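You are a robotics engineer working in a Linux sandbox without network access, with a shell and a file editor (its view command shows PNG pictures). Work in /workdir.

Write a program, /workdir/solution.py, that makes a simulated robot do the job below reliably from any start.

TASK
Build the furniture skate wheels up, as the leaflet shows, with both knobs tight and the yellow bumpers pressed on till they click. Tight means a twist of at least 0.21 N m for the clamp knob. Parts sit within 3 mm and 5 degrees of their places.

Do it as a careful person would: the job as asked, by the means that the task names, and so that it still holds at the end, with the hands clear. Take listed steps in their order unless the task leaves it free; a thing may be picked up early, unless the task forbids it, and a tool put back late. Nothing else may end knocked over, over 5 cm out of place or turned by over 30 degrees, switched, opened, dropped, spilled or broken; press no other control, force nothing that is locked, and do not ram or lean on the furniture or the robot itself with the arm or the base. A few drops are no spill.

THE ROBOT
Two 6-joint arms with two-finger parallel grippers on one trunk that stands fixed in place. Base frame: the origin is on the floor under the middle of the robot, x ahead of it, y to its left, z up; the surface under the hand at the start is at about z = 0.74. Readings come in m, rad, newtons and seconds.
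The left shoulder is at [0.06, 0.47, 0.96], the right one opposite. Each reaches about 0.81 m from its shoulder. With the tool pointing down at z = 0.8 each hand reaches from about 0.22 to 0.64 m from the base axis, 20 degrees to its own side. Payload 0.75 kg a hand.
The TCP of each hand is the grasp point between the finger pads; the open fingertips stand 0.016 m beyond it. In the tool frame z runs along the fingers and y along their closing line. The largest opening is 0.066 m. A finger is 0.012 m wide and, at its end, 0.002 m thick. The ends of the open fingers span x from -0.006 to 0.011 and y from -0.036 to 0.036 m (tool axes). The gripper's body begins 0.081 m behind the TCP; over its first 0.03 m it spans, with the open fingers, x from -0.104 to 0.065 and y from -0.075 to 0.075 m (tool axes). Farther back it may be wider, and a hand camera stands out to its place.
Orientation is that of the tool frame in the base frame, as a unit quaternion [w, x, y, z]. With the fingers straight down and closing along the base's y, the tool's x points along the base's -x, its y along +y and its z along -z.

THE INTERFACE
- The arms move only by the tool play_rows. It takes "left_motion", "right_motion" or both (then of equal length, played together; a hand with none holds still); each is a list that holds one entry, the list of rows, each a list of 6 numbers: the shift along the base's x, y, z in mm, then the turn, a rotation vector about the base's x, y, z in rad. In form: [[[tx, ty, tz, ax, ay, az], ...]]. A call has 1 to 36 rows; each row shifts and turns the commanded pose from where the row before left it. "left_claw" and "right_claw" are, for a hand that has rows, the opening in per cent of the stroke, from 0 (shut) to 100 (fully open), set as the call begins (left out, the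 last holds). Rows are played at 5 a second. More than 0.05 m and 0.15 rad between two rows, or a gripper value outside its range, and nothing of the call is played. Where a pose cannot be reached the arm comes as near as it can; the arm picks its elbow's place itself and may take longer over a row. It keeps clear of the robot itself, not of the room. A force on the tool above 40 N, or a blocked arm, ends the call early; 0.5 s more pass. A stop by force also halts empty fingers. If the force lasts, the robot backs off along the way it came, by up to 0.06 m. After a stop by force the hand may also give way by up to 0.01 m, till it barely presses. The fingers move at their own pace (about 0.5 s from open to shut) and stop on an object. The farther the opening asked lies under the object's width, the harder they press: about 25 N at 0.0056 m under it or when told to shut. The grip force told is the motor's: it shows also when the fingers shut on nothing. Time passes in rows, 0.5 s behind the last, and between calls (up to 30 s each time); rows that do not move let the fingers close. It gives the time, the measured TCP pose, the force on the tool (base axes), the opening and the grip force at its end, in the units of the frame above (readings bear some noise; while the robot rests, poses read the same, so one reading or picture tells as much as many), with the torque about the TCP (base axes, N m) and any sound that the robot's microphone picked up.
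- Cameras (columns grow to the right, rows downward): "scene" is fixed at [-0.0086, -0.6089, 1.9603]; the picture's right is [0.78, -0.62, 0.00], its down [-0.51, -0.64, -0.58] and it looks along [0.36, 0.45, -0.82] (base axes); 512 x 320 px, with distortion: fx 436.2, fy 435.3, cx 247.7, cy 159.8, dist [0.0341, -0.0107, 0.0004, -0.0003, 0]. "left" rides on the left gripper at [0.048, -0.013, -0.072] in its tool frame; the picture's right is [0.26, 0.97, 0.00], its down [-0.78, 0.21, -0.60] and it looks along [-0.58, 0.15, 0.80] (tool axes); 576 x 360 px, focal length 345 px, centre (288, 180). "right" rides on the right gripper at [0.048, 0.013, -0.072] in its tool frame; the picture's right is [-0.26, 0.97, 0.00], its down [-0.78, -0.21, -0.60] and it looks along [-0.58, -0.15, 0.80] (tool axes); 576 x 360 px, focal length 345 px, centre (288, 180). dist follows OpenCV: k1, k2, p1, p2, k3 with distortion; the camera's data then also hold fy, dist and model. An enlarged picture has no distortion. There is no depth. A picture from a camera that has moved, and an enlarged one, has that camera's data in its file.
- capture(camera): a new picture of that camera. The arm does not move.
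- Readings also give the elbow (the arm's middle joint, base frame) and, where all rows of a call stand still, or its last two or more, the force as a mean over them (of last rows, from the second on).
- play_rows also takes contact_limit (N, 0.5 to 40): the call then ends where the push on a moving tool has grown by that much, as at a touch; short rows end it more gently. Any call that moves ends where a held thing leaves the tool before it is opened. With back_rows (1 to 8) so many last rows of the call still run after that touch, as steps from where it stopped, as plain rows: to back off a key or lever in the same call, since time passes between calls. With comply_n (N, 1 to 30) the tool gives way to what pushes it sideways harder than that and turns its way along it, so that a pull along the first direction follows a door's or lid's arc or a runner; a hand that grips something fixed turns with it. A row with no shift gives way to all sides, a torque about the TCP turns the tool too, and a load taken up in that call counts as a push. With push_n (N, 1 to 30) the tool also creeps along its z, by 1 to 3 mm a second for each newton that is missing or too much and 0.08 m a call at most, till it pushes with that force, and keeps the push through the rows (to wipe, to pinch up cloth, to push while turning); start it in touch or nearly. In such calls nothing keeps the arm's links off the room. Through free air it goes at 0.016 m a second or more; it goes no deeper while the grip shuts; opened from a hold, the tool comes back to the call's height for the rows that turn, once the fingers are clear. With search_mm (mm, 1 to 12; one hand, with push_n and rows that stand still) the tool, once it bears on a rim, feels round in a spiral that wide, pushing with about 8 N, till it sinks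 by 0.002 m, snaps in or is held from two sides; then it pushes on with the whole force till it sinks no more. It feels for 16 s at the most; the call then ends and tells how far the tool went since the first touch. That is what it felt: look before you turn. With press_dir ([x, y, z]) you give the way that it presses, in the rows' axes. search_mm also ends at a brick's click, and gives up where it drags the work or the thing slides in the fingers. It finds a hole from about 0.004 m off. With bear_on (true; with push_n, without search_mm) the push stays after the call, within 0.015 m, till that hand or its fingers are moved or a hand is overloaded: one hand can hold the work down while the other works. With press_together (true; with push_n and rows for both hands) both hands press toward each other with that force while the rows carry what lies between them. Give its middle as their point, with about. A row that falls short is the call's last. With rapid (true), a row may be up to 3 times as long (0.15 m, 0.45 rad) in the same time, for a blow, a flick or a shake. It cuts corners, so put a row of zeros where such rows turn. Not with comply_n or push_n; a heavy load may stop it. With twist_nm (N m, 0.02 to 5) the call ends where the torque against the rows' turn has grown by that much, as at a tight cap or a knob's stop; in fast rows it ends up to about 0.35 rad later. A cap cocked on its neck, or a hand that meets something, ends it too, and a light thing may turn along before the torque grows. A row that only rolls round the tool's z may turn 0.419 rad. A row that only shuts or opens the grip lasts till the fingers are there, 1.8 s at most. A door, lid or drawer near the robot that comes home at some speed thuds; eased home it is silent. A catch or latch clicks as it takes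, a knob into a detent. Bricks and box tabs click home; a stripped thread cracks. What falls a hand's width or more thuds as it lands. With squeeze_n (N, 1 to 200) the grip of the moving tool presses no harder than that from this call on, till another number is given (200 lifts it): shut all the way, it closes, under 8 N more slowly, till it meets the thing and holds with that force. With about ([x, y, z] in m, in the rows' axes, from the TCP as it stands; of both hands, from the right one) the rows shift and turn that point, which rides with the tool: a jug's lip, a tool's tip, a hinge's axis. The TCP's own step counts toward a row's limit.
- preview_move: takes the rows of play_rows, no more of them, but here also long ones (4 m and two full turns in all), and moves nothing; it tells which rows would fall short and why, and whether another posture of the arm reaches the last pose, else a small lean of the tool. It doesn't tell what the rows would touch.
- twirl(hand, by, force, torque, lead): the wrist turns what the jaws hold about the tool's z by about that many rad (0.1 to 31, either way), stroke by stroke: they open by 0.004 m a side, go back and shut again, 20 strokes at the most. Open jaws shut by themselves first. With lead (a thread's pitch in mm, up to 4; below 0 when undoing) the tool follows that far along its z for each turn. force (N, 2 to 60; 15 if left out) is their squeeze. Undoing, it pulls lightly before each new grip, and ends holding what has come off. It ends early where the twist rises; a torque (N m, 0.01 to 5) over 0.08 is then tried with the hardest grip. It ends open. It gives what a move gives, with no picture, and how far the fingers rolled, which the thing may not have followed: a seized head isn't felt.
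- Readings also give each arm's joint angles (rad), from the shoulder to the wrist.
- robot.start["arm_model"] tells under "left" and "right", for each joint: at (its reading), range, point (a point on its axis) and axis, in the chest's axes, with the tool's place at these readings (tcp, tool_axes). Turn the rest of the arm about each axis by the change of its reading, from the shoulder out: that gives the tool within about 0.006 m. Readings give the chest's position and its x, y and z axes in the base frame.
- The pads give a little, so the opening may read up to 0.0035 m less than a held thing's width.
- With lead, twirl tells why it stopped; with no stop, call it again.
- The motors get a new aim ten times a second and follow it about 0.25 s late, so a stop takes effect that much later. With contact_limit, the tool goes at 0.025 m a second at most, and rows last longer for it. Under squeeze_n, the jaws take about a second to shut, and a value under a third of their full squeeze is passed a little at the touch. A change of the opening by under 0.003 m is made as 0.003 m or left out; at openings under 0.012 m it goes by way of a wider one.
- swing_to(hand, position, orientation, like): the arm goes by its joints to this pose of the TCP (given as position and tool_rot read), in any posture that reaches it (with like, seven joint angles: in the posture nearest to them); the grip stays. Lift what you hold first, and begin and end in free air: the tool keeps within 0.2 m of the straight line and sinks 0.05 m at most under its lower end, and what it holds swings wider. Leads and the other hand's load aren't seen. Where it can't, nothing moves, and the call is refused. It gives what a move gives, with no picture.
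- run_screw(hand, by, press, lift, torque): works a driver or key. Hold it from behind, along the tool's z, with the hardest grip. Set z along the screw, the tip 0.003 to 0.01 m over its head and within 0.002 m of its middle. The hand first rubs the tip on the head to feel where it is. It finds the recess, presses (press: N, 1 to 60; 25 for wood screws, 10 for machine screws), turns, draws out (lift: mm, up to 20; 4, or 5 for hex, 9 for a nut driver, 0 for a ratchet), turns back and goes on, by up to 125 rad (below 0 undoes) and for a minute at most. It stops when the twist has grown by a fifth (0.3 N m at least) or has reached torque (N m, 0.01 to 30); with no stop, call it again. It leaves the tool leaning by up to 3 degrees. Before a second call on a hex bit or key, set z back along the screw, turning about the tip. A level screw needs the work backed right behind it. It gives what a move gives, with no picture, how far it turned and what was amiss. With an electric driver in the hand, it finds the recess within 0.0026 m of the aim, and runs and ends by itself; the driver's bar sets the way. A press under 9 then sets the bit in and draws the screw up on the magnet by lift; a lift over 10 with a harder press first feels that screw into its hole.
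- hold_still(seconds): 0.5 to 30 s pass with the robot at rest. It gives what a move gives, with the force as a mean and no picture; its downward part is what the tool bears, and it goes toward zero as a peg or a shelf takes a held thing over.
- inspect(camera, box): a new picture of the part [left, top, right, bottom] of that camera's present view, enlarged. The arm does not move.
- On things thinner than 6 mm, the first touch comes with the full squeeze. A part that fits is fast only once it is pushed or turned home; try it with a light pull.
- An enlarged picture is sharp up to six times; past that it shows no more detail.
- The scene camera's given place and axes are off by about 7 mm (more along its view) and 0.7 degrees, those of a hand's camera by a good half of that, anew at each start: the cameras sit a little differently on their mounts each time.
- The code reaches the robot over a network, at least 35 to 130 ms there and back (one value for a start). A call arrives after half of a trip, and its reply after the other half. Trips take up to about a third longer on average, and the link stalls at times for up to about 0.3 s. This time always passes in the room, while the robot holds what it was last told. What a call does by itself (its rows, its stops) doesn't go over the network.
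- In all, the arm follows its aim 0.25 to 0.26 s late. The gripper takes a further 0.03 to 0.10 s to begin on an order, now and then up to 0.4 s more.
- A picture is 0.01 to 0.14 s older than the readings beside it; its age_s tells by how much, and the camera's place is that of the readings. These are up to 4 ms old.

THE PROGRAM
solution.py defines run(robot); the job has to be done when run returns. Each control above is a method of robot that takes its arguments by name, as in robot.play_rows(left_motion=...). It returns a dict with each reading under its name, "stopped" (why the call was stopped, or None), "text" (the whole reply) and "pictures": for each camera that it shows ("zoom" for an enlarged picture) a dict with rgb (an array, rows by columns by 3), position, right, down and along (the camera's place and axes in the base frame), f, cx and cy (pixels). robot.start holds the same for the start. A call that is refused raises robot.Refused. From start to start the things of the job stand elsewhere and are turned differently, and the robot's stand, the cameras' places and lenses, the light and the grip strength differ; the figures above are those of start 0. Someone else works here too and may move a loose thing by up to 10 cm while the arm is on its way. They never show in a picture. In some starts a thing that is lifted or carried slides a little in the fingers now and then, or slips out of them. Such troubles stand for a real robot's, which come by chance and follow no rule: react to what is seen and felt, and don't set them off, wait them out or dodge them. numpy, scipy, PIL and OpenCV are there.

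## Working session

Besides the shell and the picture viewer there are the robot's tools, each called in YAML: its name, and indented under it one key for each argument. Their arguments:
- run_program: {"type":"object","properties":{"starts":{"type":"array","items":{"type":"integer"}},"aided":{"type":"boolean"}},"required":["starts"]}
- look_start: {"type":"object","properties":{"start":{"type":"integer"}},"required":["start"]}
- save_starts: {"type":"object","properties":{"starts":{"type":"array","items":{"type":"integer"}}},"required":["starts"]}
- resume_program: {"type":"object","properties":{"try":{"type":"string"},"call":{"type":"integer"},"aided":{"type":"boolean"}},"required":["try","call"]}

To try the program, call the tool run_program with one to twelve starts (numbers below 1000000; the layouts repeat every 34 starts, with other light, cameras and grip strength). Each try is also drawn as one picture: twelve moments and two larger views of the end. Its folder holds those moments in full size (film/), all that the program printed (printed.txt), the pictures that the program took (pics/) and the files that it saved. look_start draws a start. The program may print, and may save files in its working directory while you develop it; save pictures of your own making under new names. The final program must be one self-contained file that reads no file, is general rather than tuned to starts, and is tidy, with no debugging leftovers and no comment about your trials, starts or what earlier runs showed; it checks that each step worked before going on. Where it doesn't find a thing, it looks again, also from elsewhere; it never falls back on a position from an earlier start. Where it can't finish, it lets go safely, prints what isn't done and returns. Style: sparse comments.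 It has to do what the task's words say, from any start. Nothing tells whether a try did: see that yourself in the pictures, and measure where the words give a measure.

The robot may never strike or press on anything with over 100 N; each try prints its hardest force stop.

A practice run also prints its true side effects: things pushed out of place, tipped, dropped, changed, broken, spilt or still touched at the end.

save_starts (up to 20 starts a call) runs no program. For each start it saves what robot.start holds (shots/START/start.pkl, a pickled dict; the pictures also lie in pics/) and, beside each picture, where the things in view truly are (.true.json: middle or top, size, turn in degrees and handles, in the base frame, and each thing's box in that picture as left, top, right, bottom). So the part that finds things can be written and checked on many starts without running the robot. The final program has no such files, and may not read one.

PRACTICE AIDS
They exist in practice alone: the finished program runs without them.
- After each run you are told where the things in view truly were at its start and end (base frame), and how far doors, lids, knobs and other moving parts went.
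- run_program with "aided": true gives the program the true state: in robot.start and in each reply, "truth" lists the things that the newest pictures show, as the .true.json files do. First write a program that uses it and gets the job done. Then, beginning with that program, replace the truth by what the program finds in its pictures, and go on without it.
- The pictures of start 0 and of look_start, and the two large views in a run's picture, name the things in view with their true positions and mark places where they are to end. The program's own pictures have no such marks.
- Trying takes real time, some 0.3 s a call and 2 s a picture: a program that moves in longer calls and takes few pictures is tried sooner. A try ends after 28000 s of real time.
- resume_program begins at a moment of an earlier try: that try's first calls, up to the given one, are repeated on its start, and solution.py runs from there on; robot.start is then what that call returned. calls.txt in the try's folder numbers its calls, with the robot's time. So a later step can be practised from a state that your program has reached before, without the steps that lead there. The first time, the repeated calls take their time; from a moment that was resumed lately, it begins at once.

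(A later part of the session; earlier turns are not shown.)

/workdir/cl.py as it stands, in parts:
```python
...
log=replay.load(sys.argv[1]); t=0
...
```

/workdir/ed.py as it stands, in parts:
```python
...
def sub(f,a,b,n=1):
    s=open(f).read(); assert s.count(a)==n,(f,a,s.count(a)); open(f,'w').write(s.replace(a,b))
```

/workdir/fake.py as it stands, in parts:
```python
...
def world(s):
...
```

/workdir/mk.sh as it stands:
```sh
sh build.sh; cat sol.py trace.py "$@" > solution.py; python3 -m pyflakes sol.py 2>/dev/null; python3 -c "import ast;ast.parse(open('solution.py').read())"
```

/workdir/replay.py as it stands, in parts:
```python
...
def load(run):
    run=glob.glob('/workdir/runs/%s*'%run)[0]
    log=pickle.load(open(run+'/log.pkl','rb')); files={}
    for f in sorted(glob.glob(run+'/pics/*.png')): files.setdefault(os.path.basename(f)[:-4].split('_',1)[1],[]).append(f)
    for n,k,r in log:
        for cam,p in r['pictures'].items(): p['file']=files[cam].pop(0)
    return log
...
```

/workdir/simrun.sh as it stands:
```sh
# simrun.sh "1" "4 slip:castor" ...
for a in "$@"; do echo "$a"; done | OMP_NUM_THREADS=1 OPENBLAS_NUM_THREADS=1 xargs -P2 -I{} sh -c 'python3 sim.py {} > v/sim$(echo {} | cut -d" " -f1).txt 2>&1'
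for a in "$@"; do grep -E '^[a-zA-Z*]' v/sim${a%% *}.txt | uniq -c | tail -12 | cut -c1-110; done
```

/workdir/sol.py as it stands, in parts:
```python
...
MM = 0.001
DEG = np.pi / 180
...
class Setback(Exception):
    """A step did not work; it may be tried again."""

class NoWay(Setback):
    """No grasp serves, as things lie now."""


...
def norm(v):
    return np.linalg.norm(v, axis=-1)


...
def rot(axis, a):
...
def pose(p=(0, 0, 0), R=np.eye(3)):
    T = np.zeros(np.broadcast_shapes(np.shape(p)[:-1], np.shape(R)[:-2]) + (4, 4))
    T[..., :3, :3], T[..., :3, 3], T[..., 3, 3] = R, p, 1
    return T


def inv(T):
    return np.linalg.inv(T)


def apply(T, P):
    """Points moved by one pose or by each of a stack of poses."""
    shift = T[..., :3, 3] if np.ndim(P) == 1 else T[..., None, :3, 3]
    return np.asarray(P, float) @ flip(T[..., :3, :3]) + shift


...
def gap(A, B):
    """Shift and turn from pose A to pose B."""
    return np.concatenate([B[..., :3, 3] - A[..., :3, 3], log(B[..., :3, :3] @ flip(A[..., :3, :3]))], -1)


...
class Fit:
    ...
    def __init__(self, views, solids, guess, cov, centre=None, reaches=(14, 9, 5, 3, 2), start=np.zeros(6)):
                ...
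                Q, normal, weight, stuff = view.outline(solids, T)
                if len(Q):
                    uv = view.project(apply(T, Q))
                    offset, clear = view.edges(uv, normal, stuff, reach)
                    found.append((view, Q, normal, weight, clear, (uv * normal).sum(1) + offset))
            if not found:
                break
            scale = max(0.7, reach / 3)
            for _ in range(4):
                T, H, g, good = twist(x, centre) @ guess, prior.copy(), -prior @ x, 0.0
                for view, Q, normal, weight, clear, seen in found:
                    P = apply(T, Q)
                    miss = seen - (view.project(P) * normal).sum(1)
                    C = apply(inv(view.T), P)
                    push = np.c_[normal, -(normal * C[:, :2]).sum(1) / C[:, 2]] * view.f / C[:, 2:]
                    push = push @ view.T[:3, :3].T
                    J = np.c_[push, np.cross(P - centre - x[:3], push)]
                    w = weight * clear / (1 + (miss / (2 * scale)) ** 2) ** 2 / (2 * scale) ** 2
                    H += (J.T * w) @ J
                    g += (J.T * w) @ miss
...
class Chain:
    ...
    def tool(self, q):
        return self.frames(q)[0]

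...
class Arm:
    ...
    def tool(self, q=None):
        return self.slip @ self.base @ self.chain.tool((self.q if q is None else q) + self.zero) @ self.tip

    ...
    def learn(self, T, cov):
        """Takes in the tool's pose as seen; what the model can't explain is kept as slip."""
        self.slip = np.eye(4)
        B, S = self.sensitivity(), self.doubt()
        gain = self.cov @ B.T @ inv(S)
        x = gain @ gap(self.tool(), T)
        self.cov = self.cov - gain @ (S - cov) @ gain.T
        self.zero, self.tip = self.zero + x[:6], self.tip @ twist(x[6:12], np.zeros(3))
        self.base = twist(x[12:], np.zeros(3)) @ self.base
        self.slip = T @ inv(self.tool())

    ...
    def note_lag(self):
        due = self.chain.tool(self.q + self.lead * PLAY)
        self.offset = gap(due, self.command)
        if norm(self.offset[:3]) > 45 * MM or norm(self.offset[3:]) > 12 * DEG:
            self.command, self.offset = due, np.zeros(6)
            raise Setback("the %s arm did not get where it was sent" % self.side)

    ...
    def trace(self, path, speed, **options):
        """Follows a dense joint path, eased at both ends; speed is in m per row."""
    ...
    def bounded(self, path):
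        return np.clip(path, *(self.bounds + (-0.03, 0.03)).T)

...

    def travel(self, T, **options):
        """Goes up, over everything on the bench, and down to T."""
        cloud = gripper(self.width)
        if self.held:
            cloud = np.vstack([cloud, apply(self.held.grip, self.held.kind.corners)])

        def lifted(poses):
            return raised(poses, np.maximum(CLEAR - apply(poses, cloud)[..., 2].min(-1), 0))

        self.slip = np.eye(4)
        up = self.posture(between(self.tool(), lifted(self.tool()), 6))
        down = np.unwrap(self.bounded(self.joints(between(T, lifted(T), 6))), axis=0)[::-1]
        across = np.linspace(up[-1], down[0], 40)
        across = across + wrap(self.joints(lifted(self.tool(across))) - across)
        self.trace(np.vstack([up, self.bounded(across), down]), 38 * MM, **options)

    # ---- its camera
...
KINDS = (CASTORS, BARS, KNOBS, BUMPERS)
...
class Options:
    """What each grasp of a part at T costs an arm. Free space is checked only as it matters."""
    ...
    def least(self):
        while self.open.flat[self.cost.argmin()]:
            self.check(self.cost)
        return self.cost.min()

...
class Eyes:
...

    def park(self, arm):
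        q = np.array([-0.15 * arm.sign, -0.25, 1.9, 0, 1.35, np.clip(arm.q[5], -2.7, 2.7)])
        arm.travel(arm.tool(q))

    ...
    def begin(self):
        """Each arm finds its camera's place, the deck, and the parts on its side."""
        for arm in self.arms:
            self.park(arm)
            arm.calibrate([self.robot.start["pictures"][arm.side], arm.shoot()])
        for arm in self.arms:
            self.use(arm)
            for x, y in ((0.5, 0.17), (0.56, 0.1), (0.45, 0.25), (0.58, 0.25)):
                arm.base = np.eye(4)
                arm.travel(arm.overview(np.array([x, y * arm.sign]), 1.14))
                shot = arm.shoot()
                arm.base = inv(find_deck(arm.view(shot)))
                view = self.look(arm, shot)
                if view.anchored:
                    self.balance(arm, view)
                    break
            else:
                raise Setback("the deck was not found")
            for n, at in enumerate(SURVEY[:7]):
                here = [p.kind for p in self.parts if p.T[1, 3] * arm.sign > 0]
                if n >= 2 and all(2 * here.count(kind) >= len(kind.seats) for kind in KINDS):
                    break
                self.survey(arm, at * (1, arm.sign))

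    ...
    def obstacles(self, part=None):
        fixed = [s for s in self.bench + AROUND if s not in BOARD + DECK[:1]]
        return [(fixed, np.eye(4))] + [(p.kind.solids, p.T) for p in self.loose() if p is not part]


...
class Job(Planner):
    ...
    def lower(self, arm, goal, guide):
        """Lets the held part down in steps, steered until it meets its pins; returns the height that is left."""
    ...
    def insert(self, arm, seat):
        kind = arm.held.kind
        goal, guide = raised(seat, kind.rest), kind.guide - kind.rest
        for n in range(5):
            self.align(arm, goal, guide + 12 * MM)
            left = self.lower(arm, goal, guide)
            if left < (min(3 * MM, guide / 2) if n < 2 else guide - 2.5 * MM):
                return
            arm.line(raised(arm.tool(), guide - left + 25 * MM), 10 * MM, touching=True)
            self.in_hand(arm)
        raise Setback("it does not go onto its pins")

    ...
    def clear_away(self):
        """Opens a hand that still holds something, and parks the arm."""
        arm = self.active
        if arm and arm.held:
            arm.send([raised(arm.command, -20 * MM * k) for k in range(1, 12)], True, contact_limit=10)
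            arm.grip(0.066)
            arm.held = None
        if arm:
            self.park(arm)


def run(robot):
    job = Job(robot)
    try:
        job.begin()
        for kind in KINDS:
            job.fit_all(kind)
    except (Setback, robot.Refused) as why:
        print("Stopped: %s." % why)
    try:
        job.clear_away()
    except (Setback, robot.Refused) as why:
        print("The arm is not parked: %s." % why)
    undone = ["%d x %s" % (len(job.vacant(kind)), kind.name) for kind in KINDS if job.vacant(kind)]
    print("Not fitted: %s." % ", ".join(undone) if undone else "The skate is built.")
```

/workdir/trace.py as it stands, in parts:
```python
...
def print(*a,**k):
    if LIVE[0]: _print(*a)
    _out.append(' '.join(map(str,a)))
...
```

```bash
cd /workdir; python3 sumry.py 020 | head -80
```

```text
== 020_start44
19 ca+- R 30/36 .84 .82 H .83 H
43 ca-- R 23/22 <castor: the fingers did not close on it>
123 ke++ L 20/20 .94 .97 H .95 .98 H
159 ke+- R 25/25 .97 .95 H .97 .97 H
195 cl+- R 21/20 z-21 .89 .93 H z24 z22 sweep120/25s6 z20s6 z18s6 z15s t0.53 z15
341 cl++ L 20/20 z-20 .93 .93 H z23 z23 sweep180/0s4 z20s4 z18s4 z15s t0.49 z16
465 bu++ L 25/25 {466 ['left hand out of reach : row 1 (row 1: the arm is stretch} <r: the left arm did not get where it was sent>
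467 bu++ L 35/35 .92 .94 H .98 .92 H p18!
525 bu+- R 35/35 .98 .99 H .98 H p18!
552 bu-- R 15/15 .99 .99 H p12! <The skate is built.>
== 020_start48
53 ca-- R 22/22 .85 .89 H .87 .87 H .88 H
89 ca++ L 31/30 .82 .92 H .91 H .93 H
195 cl+- R 15/13 STAGE z-18 .66 z-5
212 cl+- R 36/55 z-5 .71 .75 H .78 .75 H .73 H .74 .72 H z22 z22 sweep120/25s6 z20s6 z17s6 z15 t0.50 z14
392 cl++ L 21/20 z-21 .89 .86 H .87 H z23 z23 sweep120/10s6 z20s6 z17s6 z15s t0.50 z15
566 bu-+ L 7/35 .98 .98 H .98 H p18!
591 bu+- R 30/30 .92 .94 H .98 H p18!
619 bu-- R 11/10 STAGE
621 bu-- R 18/10 STAGE <bumper: it lies otherwise than it seemed>
624 bu-- R 20/20 .98 .98 H p18! <The skate is built.>
== 020_start49
113 ke++ L 24/25 .90 .85 H .88 H
162 cl+- R 34/35 z-24 .96 .93 H .93 .95 H .93 .90 H .92 .90 H .93 .92 H .93 <clamp knob: it does not go onto its pins> .88 z-24
233 cl+- R 35/35 z-26 .73 .87 H z23 z22 sweep40/25s18 z20s18 z18s18 z16s12 t0.52 {624 ['right hand out of reach : row 1 (row 1: the arm is stretc} z16
626 cl++ L 25/25 z-24 .93 .94 H z24 z24 sweep60/15s12 z20s12 z18s12 z15s t0.52 z15
877 bu++ L 40/40 {878 ['left hand out of reach : row 1 (row 1: the arm is stretch} <r: the left arm did not get where it was sent>
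950 bu-- R 34/55
952 bu-- R 34/55 .93 .95 H p18! <The skate is built.>
== 020_start50
19 ca+- R 40/44 .84 .84 H .83 H
152 cl+- R 30/30 z-23 .92 .92 H z24 z24 sweep40/25s18 z20s18 z18s18 z16s9 t0.52 z16
496 cl++ L 25/25 z-24 .88 .83 H z24 z22 sweep120/25 z23 <clamp knob: it does not come tight> z22 sweep60/15s12 z20s12 z17s12 z15ss t0.58 z15
763 bu-+ L 15/15 .97 .00 H .99 .00 H p18!
821 bu-- R 15/15 .00 .97 H p18! <The skate is built.>
== 020_start55
112 ke++ L 35/35 .83 <er bar: it has shifted too far in the fingers> .96
152 ke+- R 30/30 .86 <er bar: it has shifted too far in the fingers> .84
194 cl+- R 25/25 z-23 .92 .94 H z23 z22 sweep60/20s12 z20s12 z17s12 z14s t0.51 z15
391 cl++ L 25/25 z-22 .94 .91 H z24 z23 sweep60/25s12 z19s12 z17s12 z15s t0.59 z15
618 bu++ L 45/45 .96 .93 H p12
694 bu-- R 31/55
696 bu-- R 32/55 .94 .98 H p18! <The skate is built.>
== 020_start63
23 ca+- R 40/44 .90 .87 H .89 H
91 ca-+ L 20/20 <castor: the fingers did not close on it>
153 ke+- R 35/50 STAGE .88
192 cl+- R 30/30 z-25 .96 .93 H z24 z22 sweep30/25s15 {299 3   the force on the tool passed its limit  []}s t-0.05s7 z20s24 z18s5 {583 3   the force on the tool passed its limit  []}s t-0.09s13 {697 4   the force on the tool passed its limit  []}s t-0.06ss z15s4 t0.54 z14
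786 cl++ L 20/20 z-24 .97 .91 H .90 .91 H z24 z23 sweep60/15s12 z20s12 z17s12 z15s3 t0.54 z16
1096 bu-+ L 32/55
1121 bu+- R 45/45 .94 .95 H p12
1146 bu-- R 15/15 .99 .95 H p18! <The skate is built.>
```

View /workdir/runs/020_start44/film.png

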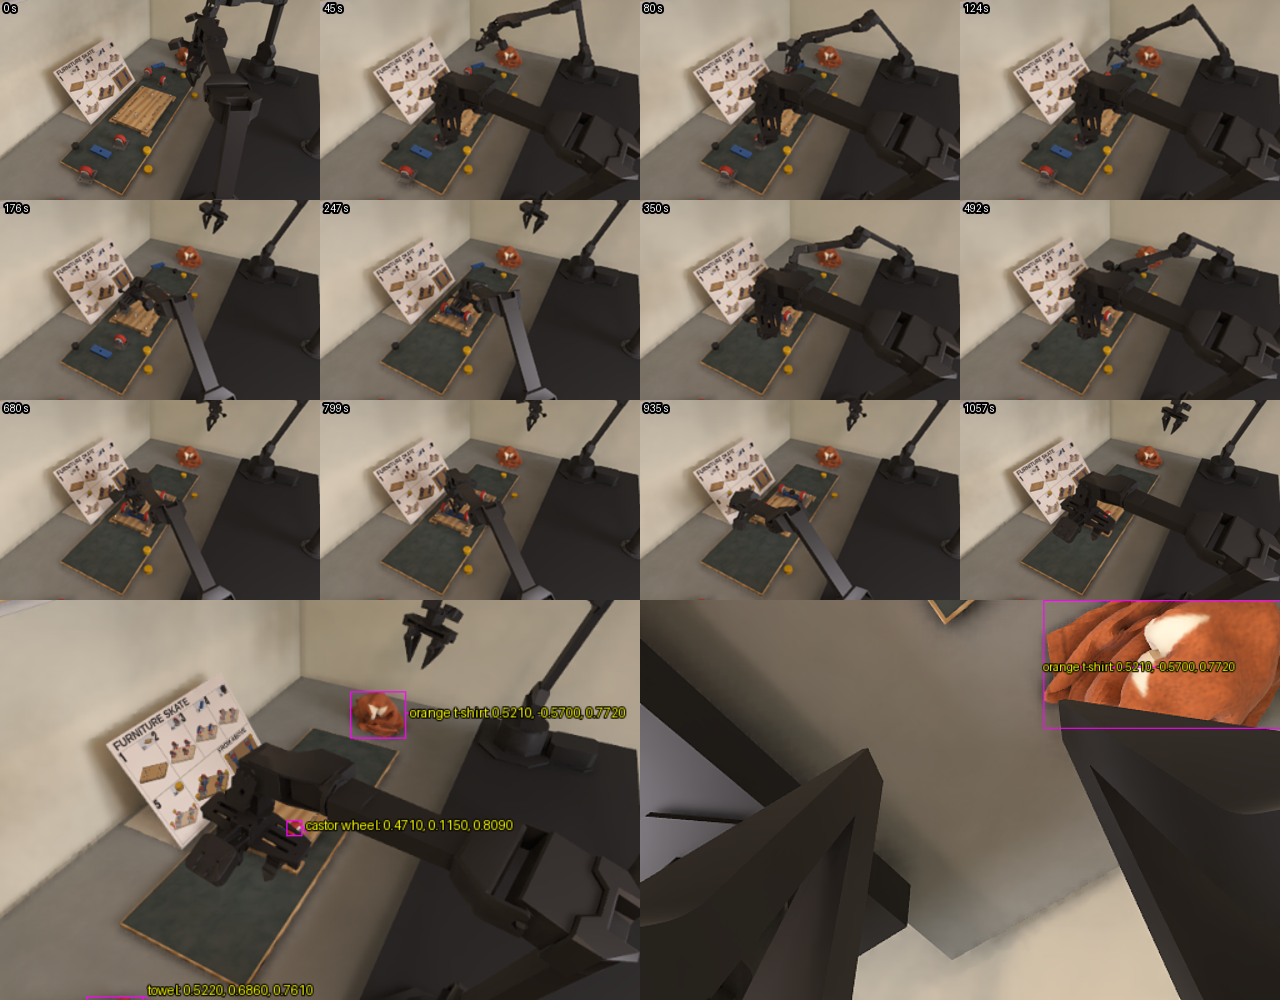

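```bash
cd /workdir && cat cl.py; t(){ awk -v a=$2 -v b=$3 '($1+0>=a && $1+0<=b)||(p&&$1!~/^[0-9]/){print;p=1;next}{p=0}' runs/020_start$1/trace.txt | cut -c1-${4:-170}; echo; }; t 44 458 468 330; t 44 43 56; t 63 91 103; t 50 512 524
```

```text
"""cl.py run a b: calls with duration, rows, options, true-ish pose change"""
import replay,sys,numpy as np
log=replay.load(sys.argv[1]); t=0
for i,(n,k,r) in enumerate(log):
    dt=r.get('time',t)-t; t=r.get('time',t)
    if int(sys.argv[2])<=i<=int(sys.argv[3]):
        h='left' if 'left_motion' in k else 'right'; rows=np.array(k.get(h+'_motion',[[[0]*6]])[0])
        print(i,n[:4],'%.1fs'%dt,len(rows),rows.sum(0).round(2).tolist() if n=='play_rows' else '',{a[-5:]:round(b,2) for a,b in k.items() if isinstance(b,(int,float))},*([np.round(np.array(r[h+'_position'])*1000).astype(int),'F',r[h+'_force'],'M',r[h+'_wrist_torque'],'w',r[h+'_gripper_width'],(r['stopped'] or '')[:50]] if n=='play_rows' else []))
458 901.6   twist miss [-1.5 1.3 -6.9 0.5 0.2 -4.0] F [-3.0, 1.6, -6.3] M [0.36, 0.49, 0.37] w 29.4 tq 0.37
459 902.4   twist miss [-1.6 1.3 -6.9 0.3 0.2 -4.0] F [-2.9, 2.6, -6.9] M [0.28, 0.52, 0.4] w 29.4 tq 0.40
460 903.3   twist miss [-1.5 1.3 -7.0 0.4 0.3 -4.1] F [-3.8, 2.6, -7.3] M [0.33, 0.45, 0.39] w 29.4 tq 0.39
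461 904.1   twist miss [-1.5 1.3 -7.0 0.4 0.3 -4.3] F [4.8, -3.4, -2.8] M [0.36, 0.58, 0.47] w 29.4 tq 0.47
462 904.9   twist miss [-1.5 1.6 -6.9 0.3 0.2 -4.3] F [-27.5, 19.6, -9.5] M [-0.07, -0.07, 0.49] w 29.4 tq 0.49
465 907.4 look left share 0.84 n 393 x [0.7 0.4 -0.8 0.2 0.6 0.1] sd [0.3 0.2 0.3 0.1 0.1 0.1]
465 907.4   refit clamp knob sc 0.85 n 66 shown 1.00 at [0.4 84.9 15.5] yaw 16 lean 0.4 x [0.3 0.0 0.2 -0.4 -0.1 15.8]
465 907.4 PLAN bumper [87.0 137.0 0.0] left cost 0.8 from [-143.1 231.0 -20.9]  lean 25 q [-21  24 124 -51  27 -81] -> lean 25 q [ -23   57   53  -19   53 -134]
466 !  ['left hand out of reach, approached as far as the arm can: row 1 (row 1: the arm is stretched; short by 0.026 m and 0.052 rad)']
bumper: the left arm did not get where it was sent
467 910.6 PLAN bumper [87.0 137.0 0.0] left cost 1.3 from [-143.1 231.0 -20.9]  lean 35 q [-14  32 114 -51  49 -49] -> lean 35 q [ -19   58   54  -37   54 -105]

 43  75.5 look right share 0.74 n 262 x [-0.2 0.2 0.2 -0.0 -0.2 -0.1] sd [0.3 0.2 0.2 0.1 0.1 0.0]
 43  75.5   refit castor sc 0.98 n 212 shown 1.00 at [64.0 -85.0 0.6] yaw -0 lean 0.8 x [-0.3 -0.1 0.6 0.7 0.2 -0.2]
 43  75.5 PLAN castor [-64.0 -85.0 0.0] right cost 1.7 from [131.6 -279.1 -20.6]  lean 23 q [ 20  57  52   3  49 101] -> lean 22 q [38 55 51 21 71 27]
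 46  84.7 look right share 0.87 n 31 x [1.2 -0.7 0.5 -0.1 -0.2 -0.1] sd [1.2 2.5 1.5 0.5 0.6 0.2]
 46  84.7   refit castor sc 0.99 n 179 shown 1.00 at [131.4 -278.6 -19.9] yaw 92 lean 0.4 x [-0.2 0.5 0.7 -0.1 -0.0 0.1]
 49  88.7   eased miss [0.4 0.4 1.0 0.2 0.5 -0.4] F [-11.6, -4.5, 2.0] M [-0.04, 0.26, 0.02] w 65.6 tq 0.01
 50  90.0   width 0.0
castor: the fingers did not close on it
 56 103.3 look right share 0.86 n 140 x [0.3 -0.2 0.8 0.2 -0.0 -0.0] sd [1.2 1.2 1.2 0.3 0.3 0.1]
 56 103.3   found castor sc 0.96 n 111 shown 1.00 at [111.3 -235.4 -20.6] yaw 87 lean 0.0 x [-5.3 -1.4 0.4 -0.0 0.0 11.9]
 56 103.3   found clamp knob sc 0.78 n 32 shown 0.55 at [-4.2 -390.2 -20.6] yaw 57 lean 0.5 x [3.8 -6.0 0.4 -0.5 -0.1 11.7]
 56 103.3   found clamp knob sc 0.54 n 23 shown 1.00 at [115.2 -252.8 -21.0] yaw 54 lean 0.7 x [-1.0 0.3 0.0 0.7 0.0 8.9]

 91 130.8 look left share 0.81 n 366 x [0.1 0.1 0.2 -0.0 0.1 -0.1] sd [0.2 0.2 0.2 0.1 0.1 0.0]
 91 130.8   refit castor sc 0.99 n 196 shown 1.00 at [64.1 84.0 -0.3] yaw -0 lean 0.3 x [-0.4 -0.1 -0.7 -0.1 0.2 0.0]
 91 130.8 PLAN castor [-64.0 85.0 0.0] left cost 0.4 from [65.8 234.2 -21.0]  lean 20 q [-23  56  53  14  56 137] -> lean 20 q [-42  45  70  17  51 131]
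 93 133.0 look left share 0.89 n 220 x [-0.5 0.6 -0.1 -0.1 -0.0 -0.1] sd [0.5 0.4 0.7 0.2 0.2 0.1]
 93 133.0   refit castor sc 0.96 n 203 shown 1.00 at [66.2 233.9 -21.3] yaw 15 lean 0.3 x [0.4 -0.6 -0.3 0.3 0.1 -0.1]
 96 136.6   eased miss [0.1 -0.5 2.2 -0.3 -0.8 -0.0] F [-14.5, 6.9, 1.4] M [-0.02, -0.25, -0.08] w 65.7 tq -0.06
 97 137.7   width 0.0
castor: the fingers did not close on it
102 143.9 look left share 0.91 n 305 x [-0.3 -0.1 -0.1 0.2 -0.1 -0.1] sd [0.8 0.6 0.3 0.1 0.2 0.0]

512 783.5   step [-0.9 -0.2 -7.5] asked 9.1
513 784.5   step [-0.2 -0.3 -5.2] asked 5.1
514 785.4   step [0.6 -0.6 -1.0] asked 1.1
515 786.4   step [0.5 -0.5 -0.8] asked -2.6
518 789.3 look left share 0.78 n 419 x [0.0 0.1 0.2 0.1 -0.1 -0.1] sd [0.2 0.1 0.1 0.1 0.1 0.0]
518 789.3   refit clamp knob sc 0.96 n 46 shown 1.00 at [-0.6 85.5 24.0] yaw 15 lean 0.3 x [-0.0 0.1 1.1 -0.3 0.1 0.3]
520 793.7 look left share 0.79 n 277 x [4.2 -2.9 1.8 -0.3 -0.4 -0.6] sd [0.3 0.2 0.2 0.1 0.1 0.1]
520 793.7   refit clamp knob sc 0.84 n 78 shown 1.00 at [-0.8 85.6 22.5] yaw 16 lean 0.5 x [-0.6 0.5 -1.5 -0.0 0.5 -24.2]
522 797.0   sweep left 120 24.99999999999999
```

```bash
cd /workdir && python3 cl.py 020_start44 460 468 | cut -c1-250; python3 cl.py 020_start55 636 645 | cut -c1-250
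```

```text
460 play 0.9s 1 [-0.16, -0.4, 0.0, 0.0, -0.0, -0.06] {} [537 116 825] F [-3.8, 2.6, -7.3] M [0.33, 0.45, 0.39] w 0.0294 
461 play 0.8s 1 [-0.24, -0.07, -1.14, 0.0, -0.0, -0.06] {} [537 116 825] F [4.8, -3.4, -2.8] M [0.36, 0.58, 0.47] w 0.0294 
462 play 0.8s 1 [0.17, -0.38, 1.14, -0.0, -0.0, -0.06] {} [537 116 825] F [-27.5, 19.6, -9.5] M [-0.07, -0.07, 0.49] w 0.0294 
463 play 0.9s 1 [0.0, 0.0, 0.0, 0.0, 0.0, 0.0] {'eze_n': 200, '_claw': 69.7} [540 114 828] F [12.2, -8.1, -2.5] M [0.11, 0.3, 0.01] w 0.0464 
464 play 1.6s 5 [3.22, -2.65, 49.97, -0.02, -0.03, 0.03] {} [546 110 893] F [-2.5, 2.5, 1.4] M [-0.13, -0.23, -0.02] w 0.0464 
465 capt 0.0s 1  {}
466 play 1.6s 14 [-156.6, 163.89, -52.31, -0.47, 0.38, 1.27] {'_claw': 80.3} [546 109 894] F [-2.0, 1.1, 1.4] M [-0.13, -0.24, -0.01] w 0.0534 
467 hold 1.6s 1  {'conds': 1.0}
468 play 3.5s 11 [-150.34, 177.09, -61.98, -0.43, 0.52, 0.75] {'_claw': 80.3} [395 285 840] F [0.8, 0.7, 4.1] M [-0.02, 0.21, -0.23] w 0.0534 
636 play 1.0s 2 [0.01, 0.01, -4.0, -0.0, -0.0, 0.0] {} [664 122 791] F [-8.6, 2.8, 4.5] M [0.15, 0.21, -0.12] w 0.0327 
637 play 1.8s 6 [0.0, 0.0, 0.0, 0.0, 0.0, 0.0] {'ush_n': 12} [666 121 788] F [-19.6, 10.5, 15.2] M [-0.07, 0.12, -0.05] w 0.0337 
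638 play 1.4s 6 [0.0, 0.0, 0.0, 0.0, 0.0, 0.0] {'ush_n': 18} [666 121 788] F [-0.3, 0.3, 2.1] M [-0.15, -0.43, 0.07] w 0.0337 stopped in row 5 (left hand): the force on the too
639 play 1.8s 6 [0.0, 0.0, 0.0, 0.0, 0.0, 0.0] {'ush_n': 2} [666 121 788] F [-18.3, 10.4, 8.9] M [-0.14, -0.03, 0.04] w 0.0337 
640 play 0.9s 1 [0.0, 0.0, 0.0, 0.0, 0.0, 0.0] {'eze_n': 200, '_claw': 69.24} [668 121 789] F [-4.8, 2.3, 2.8] M [-0.02, 0.18, -0.02] w 0.0455 
641 play 2.0s 7 [-15.13, 21.96, 69.29, -0.03, -0.05, -0.0] {} [650 141 839] F [16.1, -7.1, -5.4] M [0.05, 0.11, -0.06] w 0.0455 
642 capt 0.0s 1  {}
643 play 3.5s 12 [-260.89, 158.06, -35.97, 0.39, 0.38, -0.12] {'_claw': 80.3} [393 300 832] F [2.3, 0.3, 4.5] M [0.08, 0.2, -0.09] w 0.0525 
644 capt 0.0s 1  {}
645 play 1.7s 5 [2.4, -6.95, -62.48, 0.01, 0.03, 0.0] {} [391 294 765] F [-6.8, 2.2, 5.0] M [0.04, 0.28, -0.13] w 0.0525 
```

```bash
cd /workdir && cat > tt.sh <<'E'
awk -v a=$2 -v b=$3 '($1+0>=a && $1+0<=b && $1~/^[0-9]/)||(p&&$1!~/^[0-9]/){print;p=1;next}{p=0}' runs/$1/trace.txt | grep -v "${5:-zzzz}" | cut -c1-${4:-170}; echo
E
sh tt.sh 020_start50 522 536; python3 cl.py 020_start50 521 528 | cut -c1-200; sh tt.sh 020_start49 162 246 150 " look "; python3 - <<'E'
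import pickle,glob,collections
c=collections.Counter()
for f in glob.glob('runs/0[12]*/log.pkl'):
    for n,k,r in pickle.load(open(f,'rb')):
        if r.get('heard'): c[str(r['heard'])[:50],'push_n' in k]+=1
print(c.most_common(20))
E
```

```text
522 797.0   sweep left 120 24.99999999999999
527 802.1   eased miss [-0.5 0.8 -17.7 0.4 0.3 -1.0] F [13.6, -11.3, -0.7] M [0.11, 0.19, 0.08] w 46.4 tq 0.05
531 808.0 look left share 0.88 n 262 x [4.3 -3.3 1.9 -0.3 -0.5 -0.6] sd [0.4 0.2 0.3 0.1 0.1 0.1]
531 808.0   refit clamp knob sc 0.88 n 41 shown 0.69 at [-0.7 85.1 22.9] yaw 13 lean 0.0 x [-0.7 0.1 0.5 0.0 -0.0 -3.0]
clamp knob: it does not come tight
534 812.0 look left share 0.80 n 228 x [-0.3 1.4 -0.5 -0.3 0.2 -0.3] sd [0.3 0.2 0.2 0.1 0.1 0.1]
534 812.0   refit clamp knob sc 0.71 n 68 shown 1.00 at [-0.5 85.5 22.2] yaw 13 lean 0.7 x [-0.6 0.7 -0.7 -0.6 -0.2 13.0]
536 815.4   sweep left 60 14.999999999999995

521 play 1.2s 2 [2.77, -2.54, 20.94, -0.02, -0.02, 0.0] {} [582 109 875] F [-17.7, 14.9, -1.7] M [-0.16, -0.13, -0.03] w 0.0464 
522 play 2.1s 8 [0.78, -2.06, -41.27, -0.0, 0.0, 0.01] {} [580 107 817] F [4.6, -4.7, -4.0] M [-0.1, 0.02, -0.02] w 0.0464 
523 play 1.2s 3 [8.08, -4.23, 45.3, -0.04, -0.04, -0.0] {} [587 100 864] F [-5.4, 4.6, -2.5] M [0.21, 0.1, 0.09] w 0.0464 
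524 play 1.0s 2 [-2.77, 4.77, -6.01, 0.02, 0.02, 0.01] {} [588 103 868] F [10.3, -10.0, 1.6] M [0.22, 0.09, 0.07] w 0.0464 
525 play 0.9s 2 [-5.42, 0.08, -6.0, 0.01, 0.02, 0.0] {} [582 106 854] F [11.2, -8.9, -2.9] M [-0.23, -0.11, -0.11] w 0.0464 
526 play 1.0s 2 [0.6, -0.43, -6.0, -0.0, -0.0, -0.0] {} [581 107 842] F [23.2, -20.3, -2.5] M [0.05, 0.23, 0.06] w 0.0464 
527 play 1.0s 2 [1.54, -1.08, -6.0, -0.01, -0.01, -0.0] {} [584 105 844] F [13.6, -11.3, -0.7] M [0.11, 0.19, 0.08] w 0.0464 
528 play 3.3s 1 [0.0, 0.0, 0.0, 0.0, 0.0, 0.0] {'eze_n': 12, '_claw': 0.0} [583 105 841] F [22.0, -18.4, -0.7] M [0.13, 0.2, 0.06] w 0.0 
162 231.4   refit keeper bar sc 0.92 n 123 shown 0.93 at [0.2 -84.9 1.5] yaw -180 lean 0.9 x [0.7 -0.1 1.7 0.8 -0.4 -0.2]
162 231.4 PLAN clamp knob [0.0 -85.0 15.0] right cost 1.1 from [85.7 -405.1 -21.8]  lean 34 q [  11   47   78  -18   23 -155] -> lean 35 q [  43   55 
164 234.9   refit clamp knob sc 0.92 n 63 shown 1.00 at [87.3 -405.5 -23.7] yaw 12 lean 1.5 x [1.3 0.1 -2.7 -1.5 -0.2 -1.0]
167 238.5   eased miss [-0.3 -0.9 0.2 -0.2 0.3 -0.3] F [-12.1, -2.6, 4.6] M [-0.04, 0.14, -0.05] w 48.4 tq -0.03
168 240.0   width 0.0296
171 244.5   held clamp knob sc 0.96 n 59 shown 1.00 at [0.7 -81.8 65.9] yaw 29 lean 2.1 x [0.3 -0.2 2.7 0.8 -1.8 -1.2]
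173 246.9   held clamp knob sc 0.93 n 56 shown 1.00 at [1.7 -87.3 38.7] yaw 29 lean 0.8 x [0.1 -0.0 -0.0 -0.2 -0.5 -0.2]
173 246.9   part off [-1.7 2.3 -0.2 0.8 -0.3 -0.0]
174 248.1   step [-0.4 1.9 -8.8] asked 12.7
175 249.0   step [-0.1 1.7 -8.3] asked 12.1
176 250.0   step [0.8 0.8 -7.8] asked 11.5
177 250.9   step [-0.6 -0.7 -7.7] asked 10.9
178 251.9   step [-0.9 -1.1 -6.1] asked 6.9
179 252.8   step [-0.4 -1.2 -4.9] asked 2.9
180 253.8   step [-1.0 -1.9 -4.6] asked -1.1
182 255.4   held clamp knob sc 0.93 n 56 shown 1.00 at [0.9 -81.8 52.0] yaw 29 lean 1.1 x [0.0 -0.0 0.1 -0.3 -0.5 -0.3]
185 258.9   held clamp knob sc 0.95 n 57 shown 0.99 at [1.4 -83.1 41.7] yaw 29 lean 0.6 x [0.1 0.0 -0.1 -0.1 -0.5 0.0]
185 258.9   part off [-1.4 -1.9 -3.2 -0.4 0.4 0.0]
186 260.3   step [-0.6 0.7 -12.0] asked 12.7
187 261.3   step [0.4 1.2 -8.0] asked 8.7
188 262.2   step [0.7 0.7 -5.6] asked 8.1
189 263.2   step [0.1 0.0 -4.9] asked 4.1
190 264.1   step [-0.5 -0.8 -4.6] asked 0.1
191 265.2   step [-1.5 -1.4 -4.8] asked -2.6
193 266.5   held clamp knob sc 0.93 n 57 shown 0.99 at [2.8 -81.6 48.8] yaw 29 lean 0.8 x [-0.1 -0.0 0.1 -0.2 0.2 -0.1]
196 270.1   held clamp knob sc 0.90 n 55 shown 0.99 at [0.5 -83.7 38.4] yaw 29 lean 0.5 x [-0.0 -0.0 0.0 -0.3 0.5 -0.0]
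196 270.1   part off [-0.5 -1.3 0.1 0.1 -0.5 0.0]
197 271.3   step [-0.3 -0.5 -13.3] asked 12.4
198 272.2   step [0.0 -0.4 -10.3] asked 8.4
199 273.2   step [0.2 -0.1 -5.9] asked 4.4
200 274.1   step [-0.6 -0.7 -5.0] asked 0.4
201 275.1   step [-1.0 -1.0 -4.9] asked -2.6
203 276.4   held clamp knob sc 0.92 n 56 shown 0.99 at [3.0 -83.0 48.8] yaw 29 lean 0.6 x [0.0 0.0 -0.0 0.2 -0.2 -0.0]
206 279.9   held clamp knob sc 0.90 n 54 shown 0.99 at [0.9 -85.8 38.8] yaw 29 lean 0.7 x [0.0 -0.0 -0.1 -0.2 -0.0 0.0]
206 279.9   part off [-0.9 0.8 -0.3 0.6 -0.4 -0.0]
207 281.1   step [0.5 0.8 -12.8] asked 12.8
208 282.1   step [0.3 -0.8 -8.9] asked 8.8
209 283.0   step [0.4 -0.8 -4.9] asked 4.8
210 284.0   step [-0.7 -1.1 -4.9] asked 0.8
211 284.9   step [-1.0 -1.4 -4.5] asked -2.6
213 286.3   held clamp knob sc 0.93 n 57 shown 0.99 at [3.8 -81.1 49.9] yaw 30 lean 0.3 x [-0.0 0.0 0.0 0.1 0.1 0.2]
216 289.8   held clamp knob sc 0.92 n 55 shown 0.98 at [1.6 -86.5 38.9] yaw 30 lean 0.4 x [0.0 -0.0 0.1 -0.1 -0.1 0.0]
216 289.8   part off [-1.6 1.5 -0.4 0.4 -0.2 -0.0]
217 290.9   step [1.1 -0.0 -9.9] asked 12.9
218 291.9   step [0.6 -0.4 -5.2] asked 8.9
219 292.8   step [-0.4 -0.9 -5.1] asked 4.9
220 293.8   step [-2.2 -2.1 -4.9] asked 0.9
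221 294.7   step [-3.1 -2.8 -4.8] asked -2.6
223 296.1   held clamp knob sc 0.93 n 57 shown 0.99 at [6.1 -80.3 51.5] yaw 30 lean 0.9 x [-0.0 0.0 0.0 0.1 0.1 -0.1]
clamp knob: it does not go onto its pins
226 301.9   held clamp knob sc 0.88 n 51 shown 1.00 at [-59.0 -296.4 24.5] yaw -67 lean 0.8 x [0.2 0.1 -1.8 -1.1 -0.9 -0.1]
228 305.1   step [0.4 -0.7 -6.0] asked 6.2
229 306.1   step [1.3 -0.3 -1.3] asked 2.2
230 307.1   step [0.7 -0.5 0.4] asked -1.8
233 310.9   refit clamp knob sc 0.95 n 60 shown 1.00 at [-59.4 -298.7 -24.2] yaw -66 lean 1.9 x [0.8 1.1 -2.8 -1.1 -1.4 0.5]
233 310.9 PLAN clamp knob [0.0 -85.0 15.0] right cost 2.2 from [-59.4 -298.7 -24.2]  lean 35 q [ 15  34 107  67  23  79] -> lean 35 q [ 30  60  45  31
235 318.4   refit clamp knob sc 0.98 n 60 shown 1.00 at [-60.0 -293.9 -25.7] yaw -66 lean 6.9 x [-0.1 2.2 -1.6 7.8 1.6 0.2]
235 318.4   found bumper sc 1.00 n 45 shown 0.78 at [-136.8 -239.3 -21.2] yaw 3 lean 0.3 x [-0.8 -2.8 -0.2 -0.3 -0.1 3.4]
237 321.2   eased miss [0.1 -0.7 -1.2 -0.3 0.3 -0.1] F [-7.6, -1.7, 4.8] M [-0.19, -0.06, -0.03] w 48.4 tq 0.02
238 322.2   width 0.0304
241 326.1   held clamp knob sc 0.73 n 59 shown 1.00 at [-0.0 -92.2 65.0] yaw -45 lean 9.9 x [-0.4 -0.6 5.5 5.4 -6.0 0.6]
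243 328.8   held clamp knob sc 0.87 n 63 shown 1.00 at [2.4 -84.9 37.1] yaw -45 lean 1.3 x [0.0 0.1 -0.1 0.8 -1.1 -0.2]
243 328.8   part off [-2.4 -0.1 1.4 -0.9 1.0 -0.0]
244 329.9   step [-0.1 0.8 -7.0] asked 11.1
245 330.9   step [0.8 -0.2 -4.5] asked 7.1
246 331.8   step [0.3 0.8 -2.0] asked 3.1

[(('snap', True), 72), (('snap', False), 34), (('thud', False), 16)]
```

```bash
cd /workdir && sh tt.sh 020_start55 112 175 190 " step " | grep -v found; for f in runs/019*/trace.txt runs/020*/trace.txt; do awk '/PLAN bumper/{b=1} /snap/&&/!/{if(b)n++;else m++} END{printf "%d/%d ",m,n}' $f; done
```

```text
112 161.4 look left share 0.77 n 366 x [-0.1 0.1 0.2 0.1 -0.0 0.1] sd [0.1 0.2 0.2 0.1 0.1 0.0]
112 161.4   refit castor sc 0.98 n 171 shown 1.00 at [-64.3 84.5 -0.8] yaw 0 lean 0.6 x [0.1 -0.4 -0.9 -0.4 0.2 -0.1]
112 161.4 PLAN keeper bar [0.0 85.0 3.0] left cost 3.5 from [123.1 256.1 -21.4]  lean 35 q [-23  62  50  19  36 152] -> lean 35 q [-45  60  50  34  49 119]
114 168.0 look left share 0.94 n 96 x [0.0 0.1 0.4 -0.1 -0.4 -0.1] sd [0.5 0.8 0.9 0.4 0.4 0.2]
114 168.0   refit keeper bar sc 1.00 n 184 shown 0.76 at [122.9 255.8 -21.4] yaw 15 lean 1.3 x [-0.2 -0.2 -0.1 -1.0 -0.6 0.3]
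116 170.6   eased miss [-0.4 0.2 -0.7 0.3 0.0 0.3] F [-16.2, 7.3, 3.9] M [0.08, 0.27, 0.12] w 60.1 tq 0.09
117 172.1   width 0.0314
120 176.0 look left share 0.78 n 178 x [-0.2 -0.8 -0.2 0.5 -0.2 0.0] sd [0.3 0.2 0.2 0.1 0.2 0.1]
120 176.0   held keeper bar sc 0.83 n 119 shown 0.75 at [2.2 87.4 64.9] yaw -1 lean 1.7 x [1.3 0.4 0.6 1.5 0.4 -1.4]
keeper bar: it has shifted too far in the fingers
123 181.0 look left share 0.92 n 13 x [0.2 -0.0 -0.1 -0.0 -0.1 -0.1] sd [1.0 1.7 1.4 0.5 0.5 0.4]
123 181.0   held keeper bar sc 0.96 n 136 shown 0.76 at [-59.9 340.6 25.9] yaw 72 lean 1.1 x [-0.0 0.1 0.1 -0.2 0.1 0.0]
130 189.2 look left share 1.00 n 12 x [0.2 -0.0 -0.1 -0.0 -0.1 -0.0] sd [1.0 1.7 1.4 0.5 0.5 0.5]
130 189.2   refit keeper bar sc 1.00 n 137 shown 0.80 at [-60.4 340.6 -20.7] yaw 72 lean 0.0 x [-0.2 -0.1 0.4 0.2 -0.3 -0.0]
130 189.2 PLAN keeper bar [0.0 85.0 3.0] left cost 2.9 from [-60.4 340.6 -20.7]  lean 30 q [-31  47  80  34  65  62] -> lean 30 q [-44  62  43  26  55 126]
132 191.1 look left share 0.93 n 14 x [0.2 -0.0 -0.1 -0.0 -0.1 -0.1] sd [1.0 1.6 1.4 0.5 0.5 0.3]
132 191.1   refit keeper bar sc 1.00 n 137 shown 0.80 at [-60.4 340.4 -20.8] yaw 72 lean 0.2 x [-0.1 -0.2 -0.1 0.0 -0.2 0.1]
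134 193.8   eased miss [0.5 -0.8 -0.3 0.1 0.0 0.3] F [3.7, -1.5, 2.4] M [0.25, 0.11, 0.05] w 50.2 tq -0.00
135 195.3   width 0.031
138 199.8 look left share 0.79 n 126 x [-0.9 -0.6 0.2 0.3 -0.4 0.1] sd [0.3 0.2 0.2 0.1 0.2 0.1]
138 199.8   held keeper bar sc 0.84 n 118 shown 0.73 at [2.6 85.3 57.1] yaw -0 lean 1.2 x [0.2 -0.0 -0.4 0.5 0.4 -0.2]
141 203.2 look left share 0.88 n 123 x [-0.2 -0.2 -0.1 0.2 0.2 0.1] sd [0.2 0.2 0.2 0.2 0.2 0.1]
141 203.2   held keeper bar sc 0.87 n 121 shown 0.73 at [-0.0 88.4 36.4] yaw 0 lean 0.9 x [0.1 0.0 0.1 0.2 -0.1 0.1]
141 203.2   part off [0.0 -3.4 2.1 -0.8 0.5 -0.3]
152 214.3 look left share 0.83 n 238 x [-1.1 -0.2 -0.9 0.1 -0.5 0.1] sd [0.2 0.2 0.2 0.2 0.1 0.1]
152 214.3   refit keeper bar sc 0.96 n 125 shown 0.78 at [-0.3 84.8 1.5] yaw -0 lean 0.9 x [-0.2 -0.4 1.7 -0.7 0.5 -0.1]
152 214.3 PLAN keeper bar [0.0 -85.0 3.0] right cost 3.0 from [83.2 -438.0 -21.4]  lean 30 q [ 12  66  41 -33  73 -87] -> lean 30 q [  42   55   57  -29   48 -123]
155 221.3 look right share 0.97 n 37 x [1.7 -0.5 0.7 -0.1 -0.4 -0.1] sd [1.3 0.6 1.5 0.6 0.5 0.2]
155 221.3   refit keeper bar sc 0.97 n 191 shown 0.78 at [82.9 -438.2 -20.7] yaw 89 lean 1.8 x [-0.4 -0.1 0.7 -1.0 -1.3 -0.2]
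157 224.2   eased miss [1.2 -0.1 -0.3 0.3 0.2 0.0] F [0.9, 1.0, 2.8] M [0.01, 0.29, -0.18] w 60.7 tq -0.09
158 225.7   width 0.031
161 230.2 look right share 0.90 n 116 x [0.1 0.6 -0.1 -0.2 -0.1 -0.2] sd [0.4 0.2 0.3 0.1 0.2 0.1]
161 230.2   held keeper bar sc 0.86 n 124 shown 0.76 at [1.1 -89.7 55.4] yaw -178 lean 3.1 x [0.9 -0.3 -0.5 -0.7 2.2 1.7]
keeper bar: it has shifted too far in the fingers
164 235.0 look right share 0.98 n 73 x [-0.1 -0.0 0.3 -0.1 -0.1 0.0] sd [0.7 0.8 0.8 0.3 0.5 0.2]
164 235.0   held keeper bar sc 0.84 n 121 shown 0.76 at [-58.0 -219.6 32.2] yaw 116 lean 1.5 x [0.1 -0.1 -0.2 0.5 0.3 0.1]
170 242.3 look right share 0.85 n 163 x [-0.4 -1.3 1.6 0.5 -0.5 -0.0] sd [0.4 0.3 0.4 0.2 0.3 0.1]
170 242.3   refit keeper bar sc 1.00 n 136 shown 0.82 at [-60.8 -219.0 -22.8] yaw 117 lean 1.2 x [-0.3 0.9 -1.6 -1.0 0.9 -0.1]
170 242.3 PLAN keeper bar [0.0 -85.0 3.0] right cost 2.9 from [-60.8 -219.0 -22.8]  lean 25 q [ 37  51  69 -29  68 -68] -> lean 25 q [  41   57   52  -22   54 -130]
172 244.3 look right share 0.89 n 197 x [-0.1 -0.6 0.9 0.4 -0.2 -0.1] sd [0.4 0.3 0.4 0.2 0.2 0.1]
172 244.3   refit keeper bar sc 1.00 n 140 shown 0.86 at [-60.9 -218.9 -22.9] yaw 117 lean 1.0 x [-0.1 0.1 -0.1 0.2 -0.0 0.1]

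0/4 0/4 0/4 0/0 0/4 0/4 0/4 0/4 0/4 0/4 0/4 0/4 
```

```bash
cd /workdir; cat > t.py <<'E'
from fake import *
job=world(6); a=job.arms[1]; c=a.chain
print(c.upper,c.fore,c.hand,c.shoulder,c.kink,c.limits.round(2).tolist())
for k in KINDS:
    for seat in k.seats:
        o=[]
        for arm in job.arms:
            P=seat@k.grasps; best=None
            w=apply(inv(arm.base),P[...,:3,3].reshape(-1,3))-(inv(arm.base)[:3,:3]@P[...,:3,2].reshape(-1,3).T).T*arm.chain.hand-arm.chain.shoulder
            lean=np.arccos(-P[...,2,2]).ravel()/DEG
            o.append('%s c%.1f '%(arm.side[0],Options(arm,k,seat,job.obstacles(),True,k.guide).least())+' '.join('%d:%.0f'%(L,norm(w)[lean<=L+.1].min()*1000) for L in (35,50,65)))
        print(k.name,(seat[:2,3]*1000).round(),' | '.join(o))
E
OMP_NUM_THREADS=1 timeout 560 python3 t.py 2>&1 | cut -c1-200 | head -30; python3 -c "
import pickle
for s in (0,6): print(pickle.load(open('/workdir/shots/%d/start.pkl'%s,'rb'))['chest position'])"
```

```text
0.3058873776122927 0.30003146561130256 0.19972414153640117 [ 0.06 -0.47  0.96] 0.19599847966802805 [[-3.05, 3.05], [-1.82, 1.22], [0.03, 3.11], [-3.05, 3.05], [-1.83, 2.2], [-3.05, 3.05]]
castor [-64. -85.] l c1.2 35:590 50:544 65:522 | r c1.1 35:583 50:537 65:516
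castor [-64.  85.] l c0.2 35:487 50:445 65:416 | r cinf 35:711 50:661 65:633
castor [ 64. -85.] l cinf 35:687 50:645 65:620 | r cinf 35:681 50:639 65:613
castor [64. 85.] l c1.1 35:601 50:555 65:526 | r cinf 35:793 50:746 65:722
keeper bar [  0. -85.] l cinf 35:599 50:560 65:537 | r cinf 35:592 50:554 65:530
keeper bar [ 0. 85.] l c0.4 35:500 50:462 65:440 | r cinf 35:717 50:679 65:656
clamp knob [  0. -85.] l c1.7 35:624 50:585 65:559 | r c1.4 35:618 50:579 65:553
clamp knob [ 0. 85.] l c0.3 35:529 50:489 65:464 | r cinf 35:735 50:695 65:669
bumper [ -87. -137.] l c1.0 35:596 50:557 65:534 | r c0.3 35:517 50:479 65:457
bumper [-87. 137.] l c0.2 35:427 50:389 65:369 | r cinf 35:721 50:682 65:658
bumper [  87. -137.] l cinf 35:724 50:686 65:662 | r cinf 35:658 50:619 65:595
bumper [ 87. 137.] l c0.7 35:587 50:549 65:526 | r cinf 35:831 50:792 65:768
[-0.0002, -0.0001, 0.9599]
[-0.0001, -0.0001, 0.9599]
```

```bash
cd /workdir && cat ed.py && cat > t.py <<'E'
from ed import *
sub(A,'''class NoWay(Setback):''','''class Astray(Setback):
    """An arm has not got where it was sent."""


class NoWay(Setback):''')
sub(K,'''raise Setback("the %s arm did not get''','''raise Astray("the %s arm did not get''')
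sub(K,'''        for _ in range(4):
            miss = gap(self.tool(), T)[:3]
            if self.bearing or norm(miss[:2]) < within and miss[2] > -within:
                break''','''        for n in range(8):
            miss = gap(self.tool(), T)[:3]
            if self.bearing or (norm(miss[:2]) < within and miss[2] > -within) or (n > 3 and miss[2] > -5 * MM):
                break''')
sub(K,'''    def travel(self, T, **options):
        """Goes up, over everything on the bench, and down to T."""''','''    def route(self, T):
        """The joint path up, over everything on the bench, and down to T."""''')
sub(K,'''        self.slip = np.eye(4)
        up = self.posture''','''        up = self.posture''')
sub(K,'''        self.trace(np.vstack([up, self.bounded(across), down]), 38 * MM, **options)
''','''        return np.vstack([up, self.bounded(across), down])

    def travel(self, T, **options):
        self.slip = np.eye(4)
        try:
            self.trace(self.route(T), 38 * MM, **options)
        except Astray:
            self.trace(self.route(T), 38 * MM, **options)
''')
sub(J,'''            left = self.lower(arm, goal, guide)
            if left <''','''            aside = rot(2, n * 120 * DEG)[:, 0] * (n > 1) * 1.1 * MM
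            left = self.lower(arm, pose(aside) @ goal, guide)
            if left <''')
E
python3 t.py && sh mk.sh && sh simrun.sh "5 slip:castor" "11"
```

```text
K='src/d_kin.py'; F='src/e_find.py'; J='src/f_job.py'; C='src/c_vision.py'; A='src/a_base.py'; B='src/b_models.py'
def sub(f,a,b,n=1):
    s=open(f).read(); assert s.count(a)==n,(f,a,s.count(a)); open(f,'w').write(s.replace(a,b))
      1 ** slip
      1 castor: it left the tool
      1 The skate is built.
      1 calls 511 pics 70 time 790 cpu 58
      1 RESULT 5 ++++++++++++ calls 509
      1 The skate is built.
      1 calls 634 pics 70 time 888 cpu 65
      1 RESULT 11 ++++++++++++ calls 633
```

```bash
cd /workdir && cat > t.py <<'E'
from ed import *
sub(J,'''    def park(self, arm):
        q = np.array([-0.15 * arm.sign,''','''    def park(self, arm, outward=-0.15):
        q = np.array([outward * arm.sign,''')
sub(J,'''        """Opens a hand that still holds something, and parks the arm."""''','''        """Opens a hand that still holds something, and swings both arms aside."""''')
sub(J,'''        if arm:
            self.park(arm)
''','''        for either in sorted(self.arms, key=lambda other: other is not arm):
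            self.park(either, 0.2)
''')
sub(J,'"The arm is not parked: %s."','"The arms are not parked: %s."')
E
python3 t.py && sh mk.sh && sh simrun.sh "1"
```

```text
      1 The skate is built.
      1 calls 462 pics 68 time 729 cpu 59
      1 RESULT 1 ++++++++++++ calls 461
```

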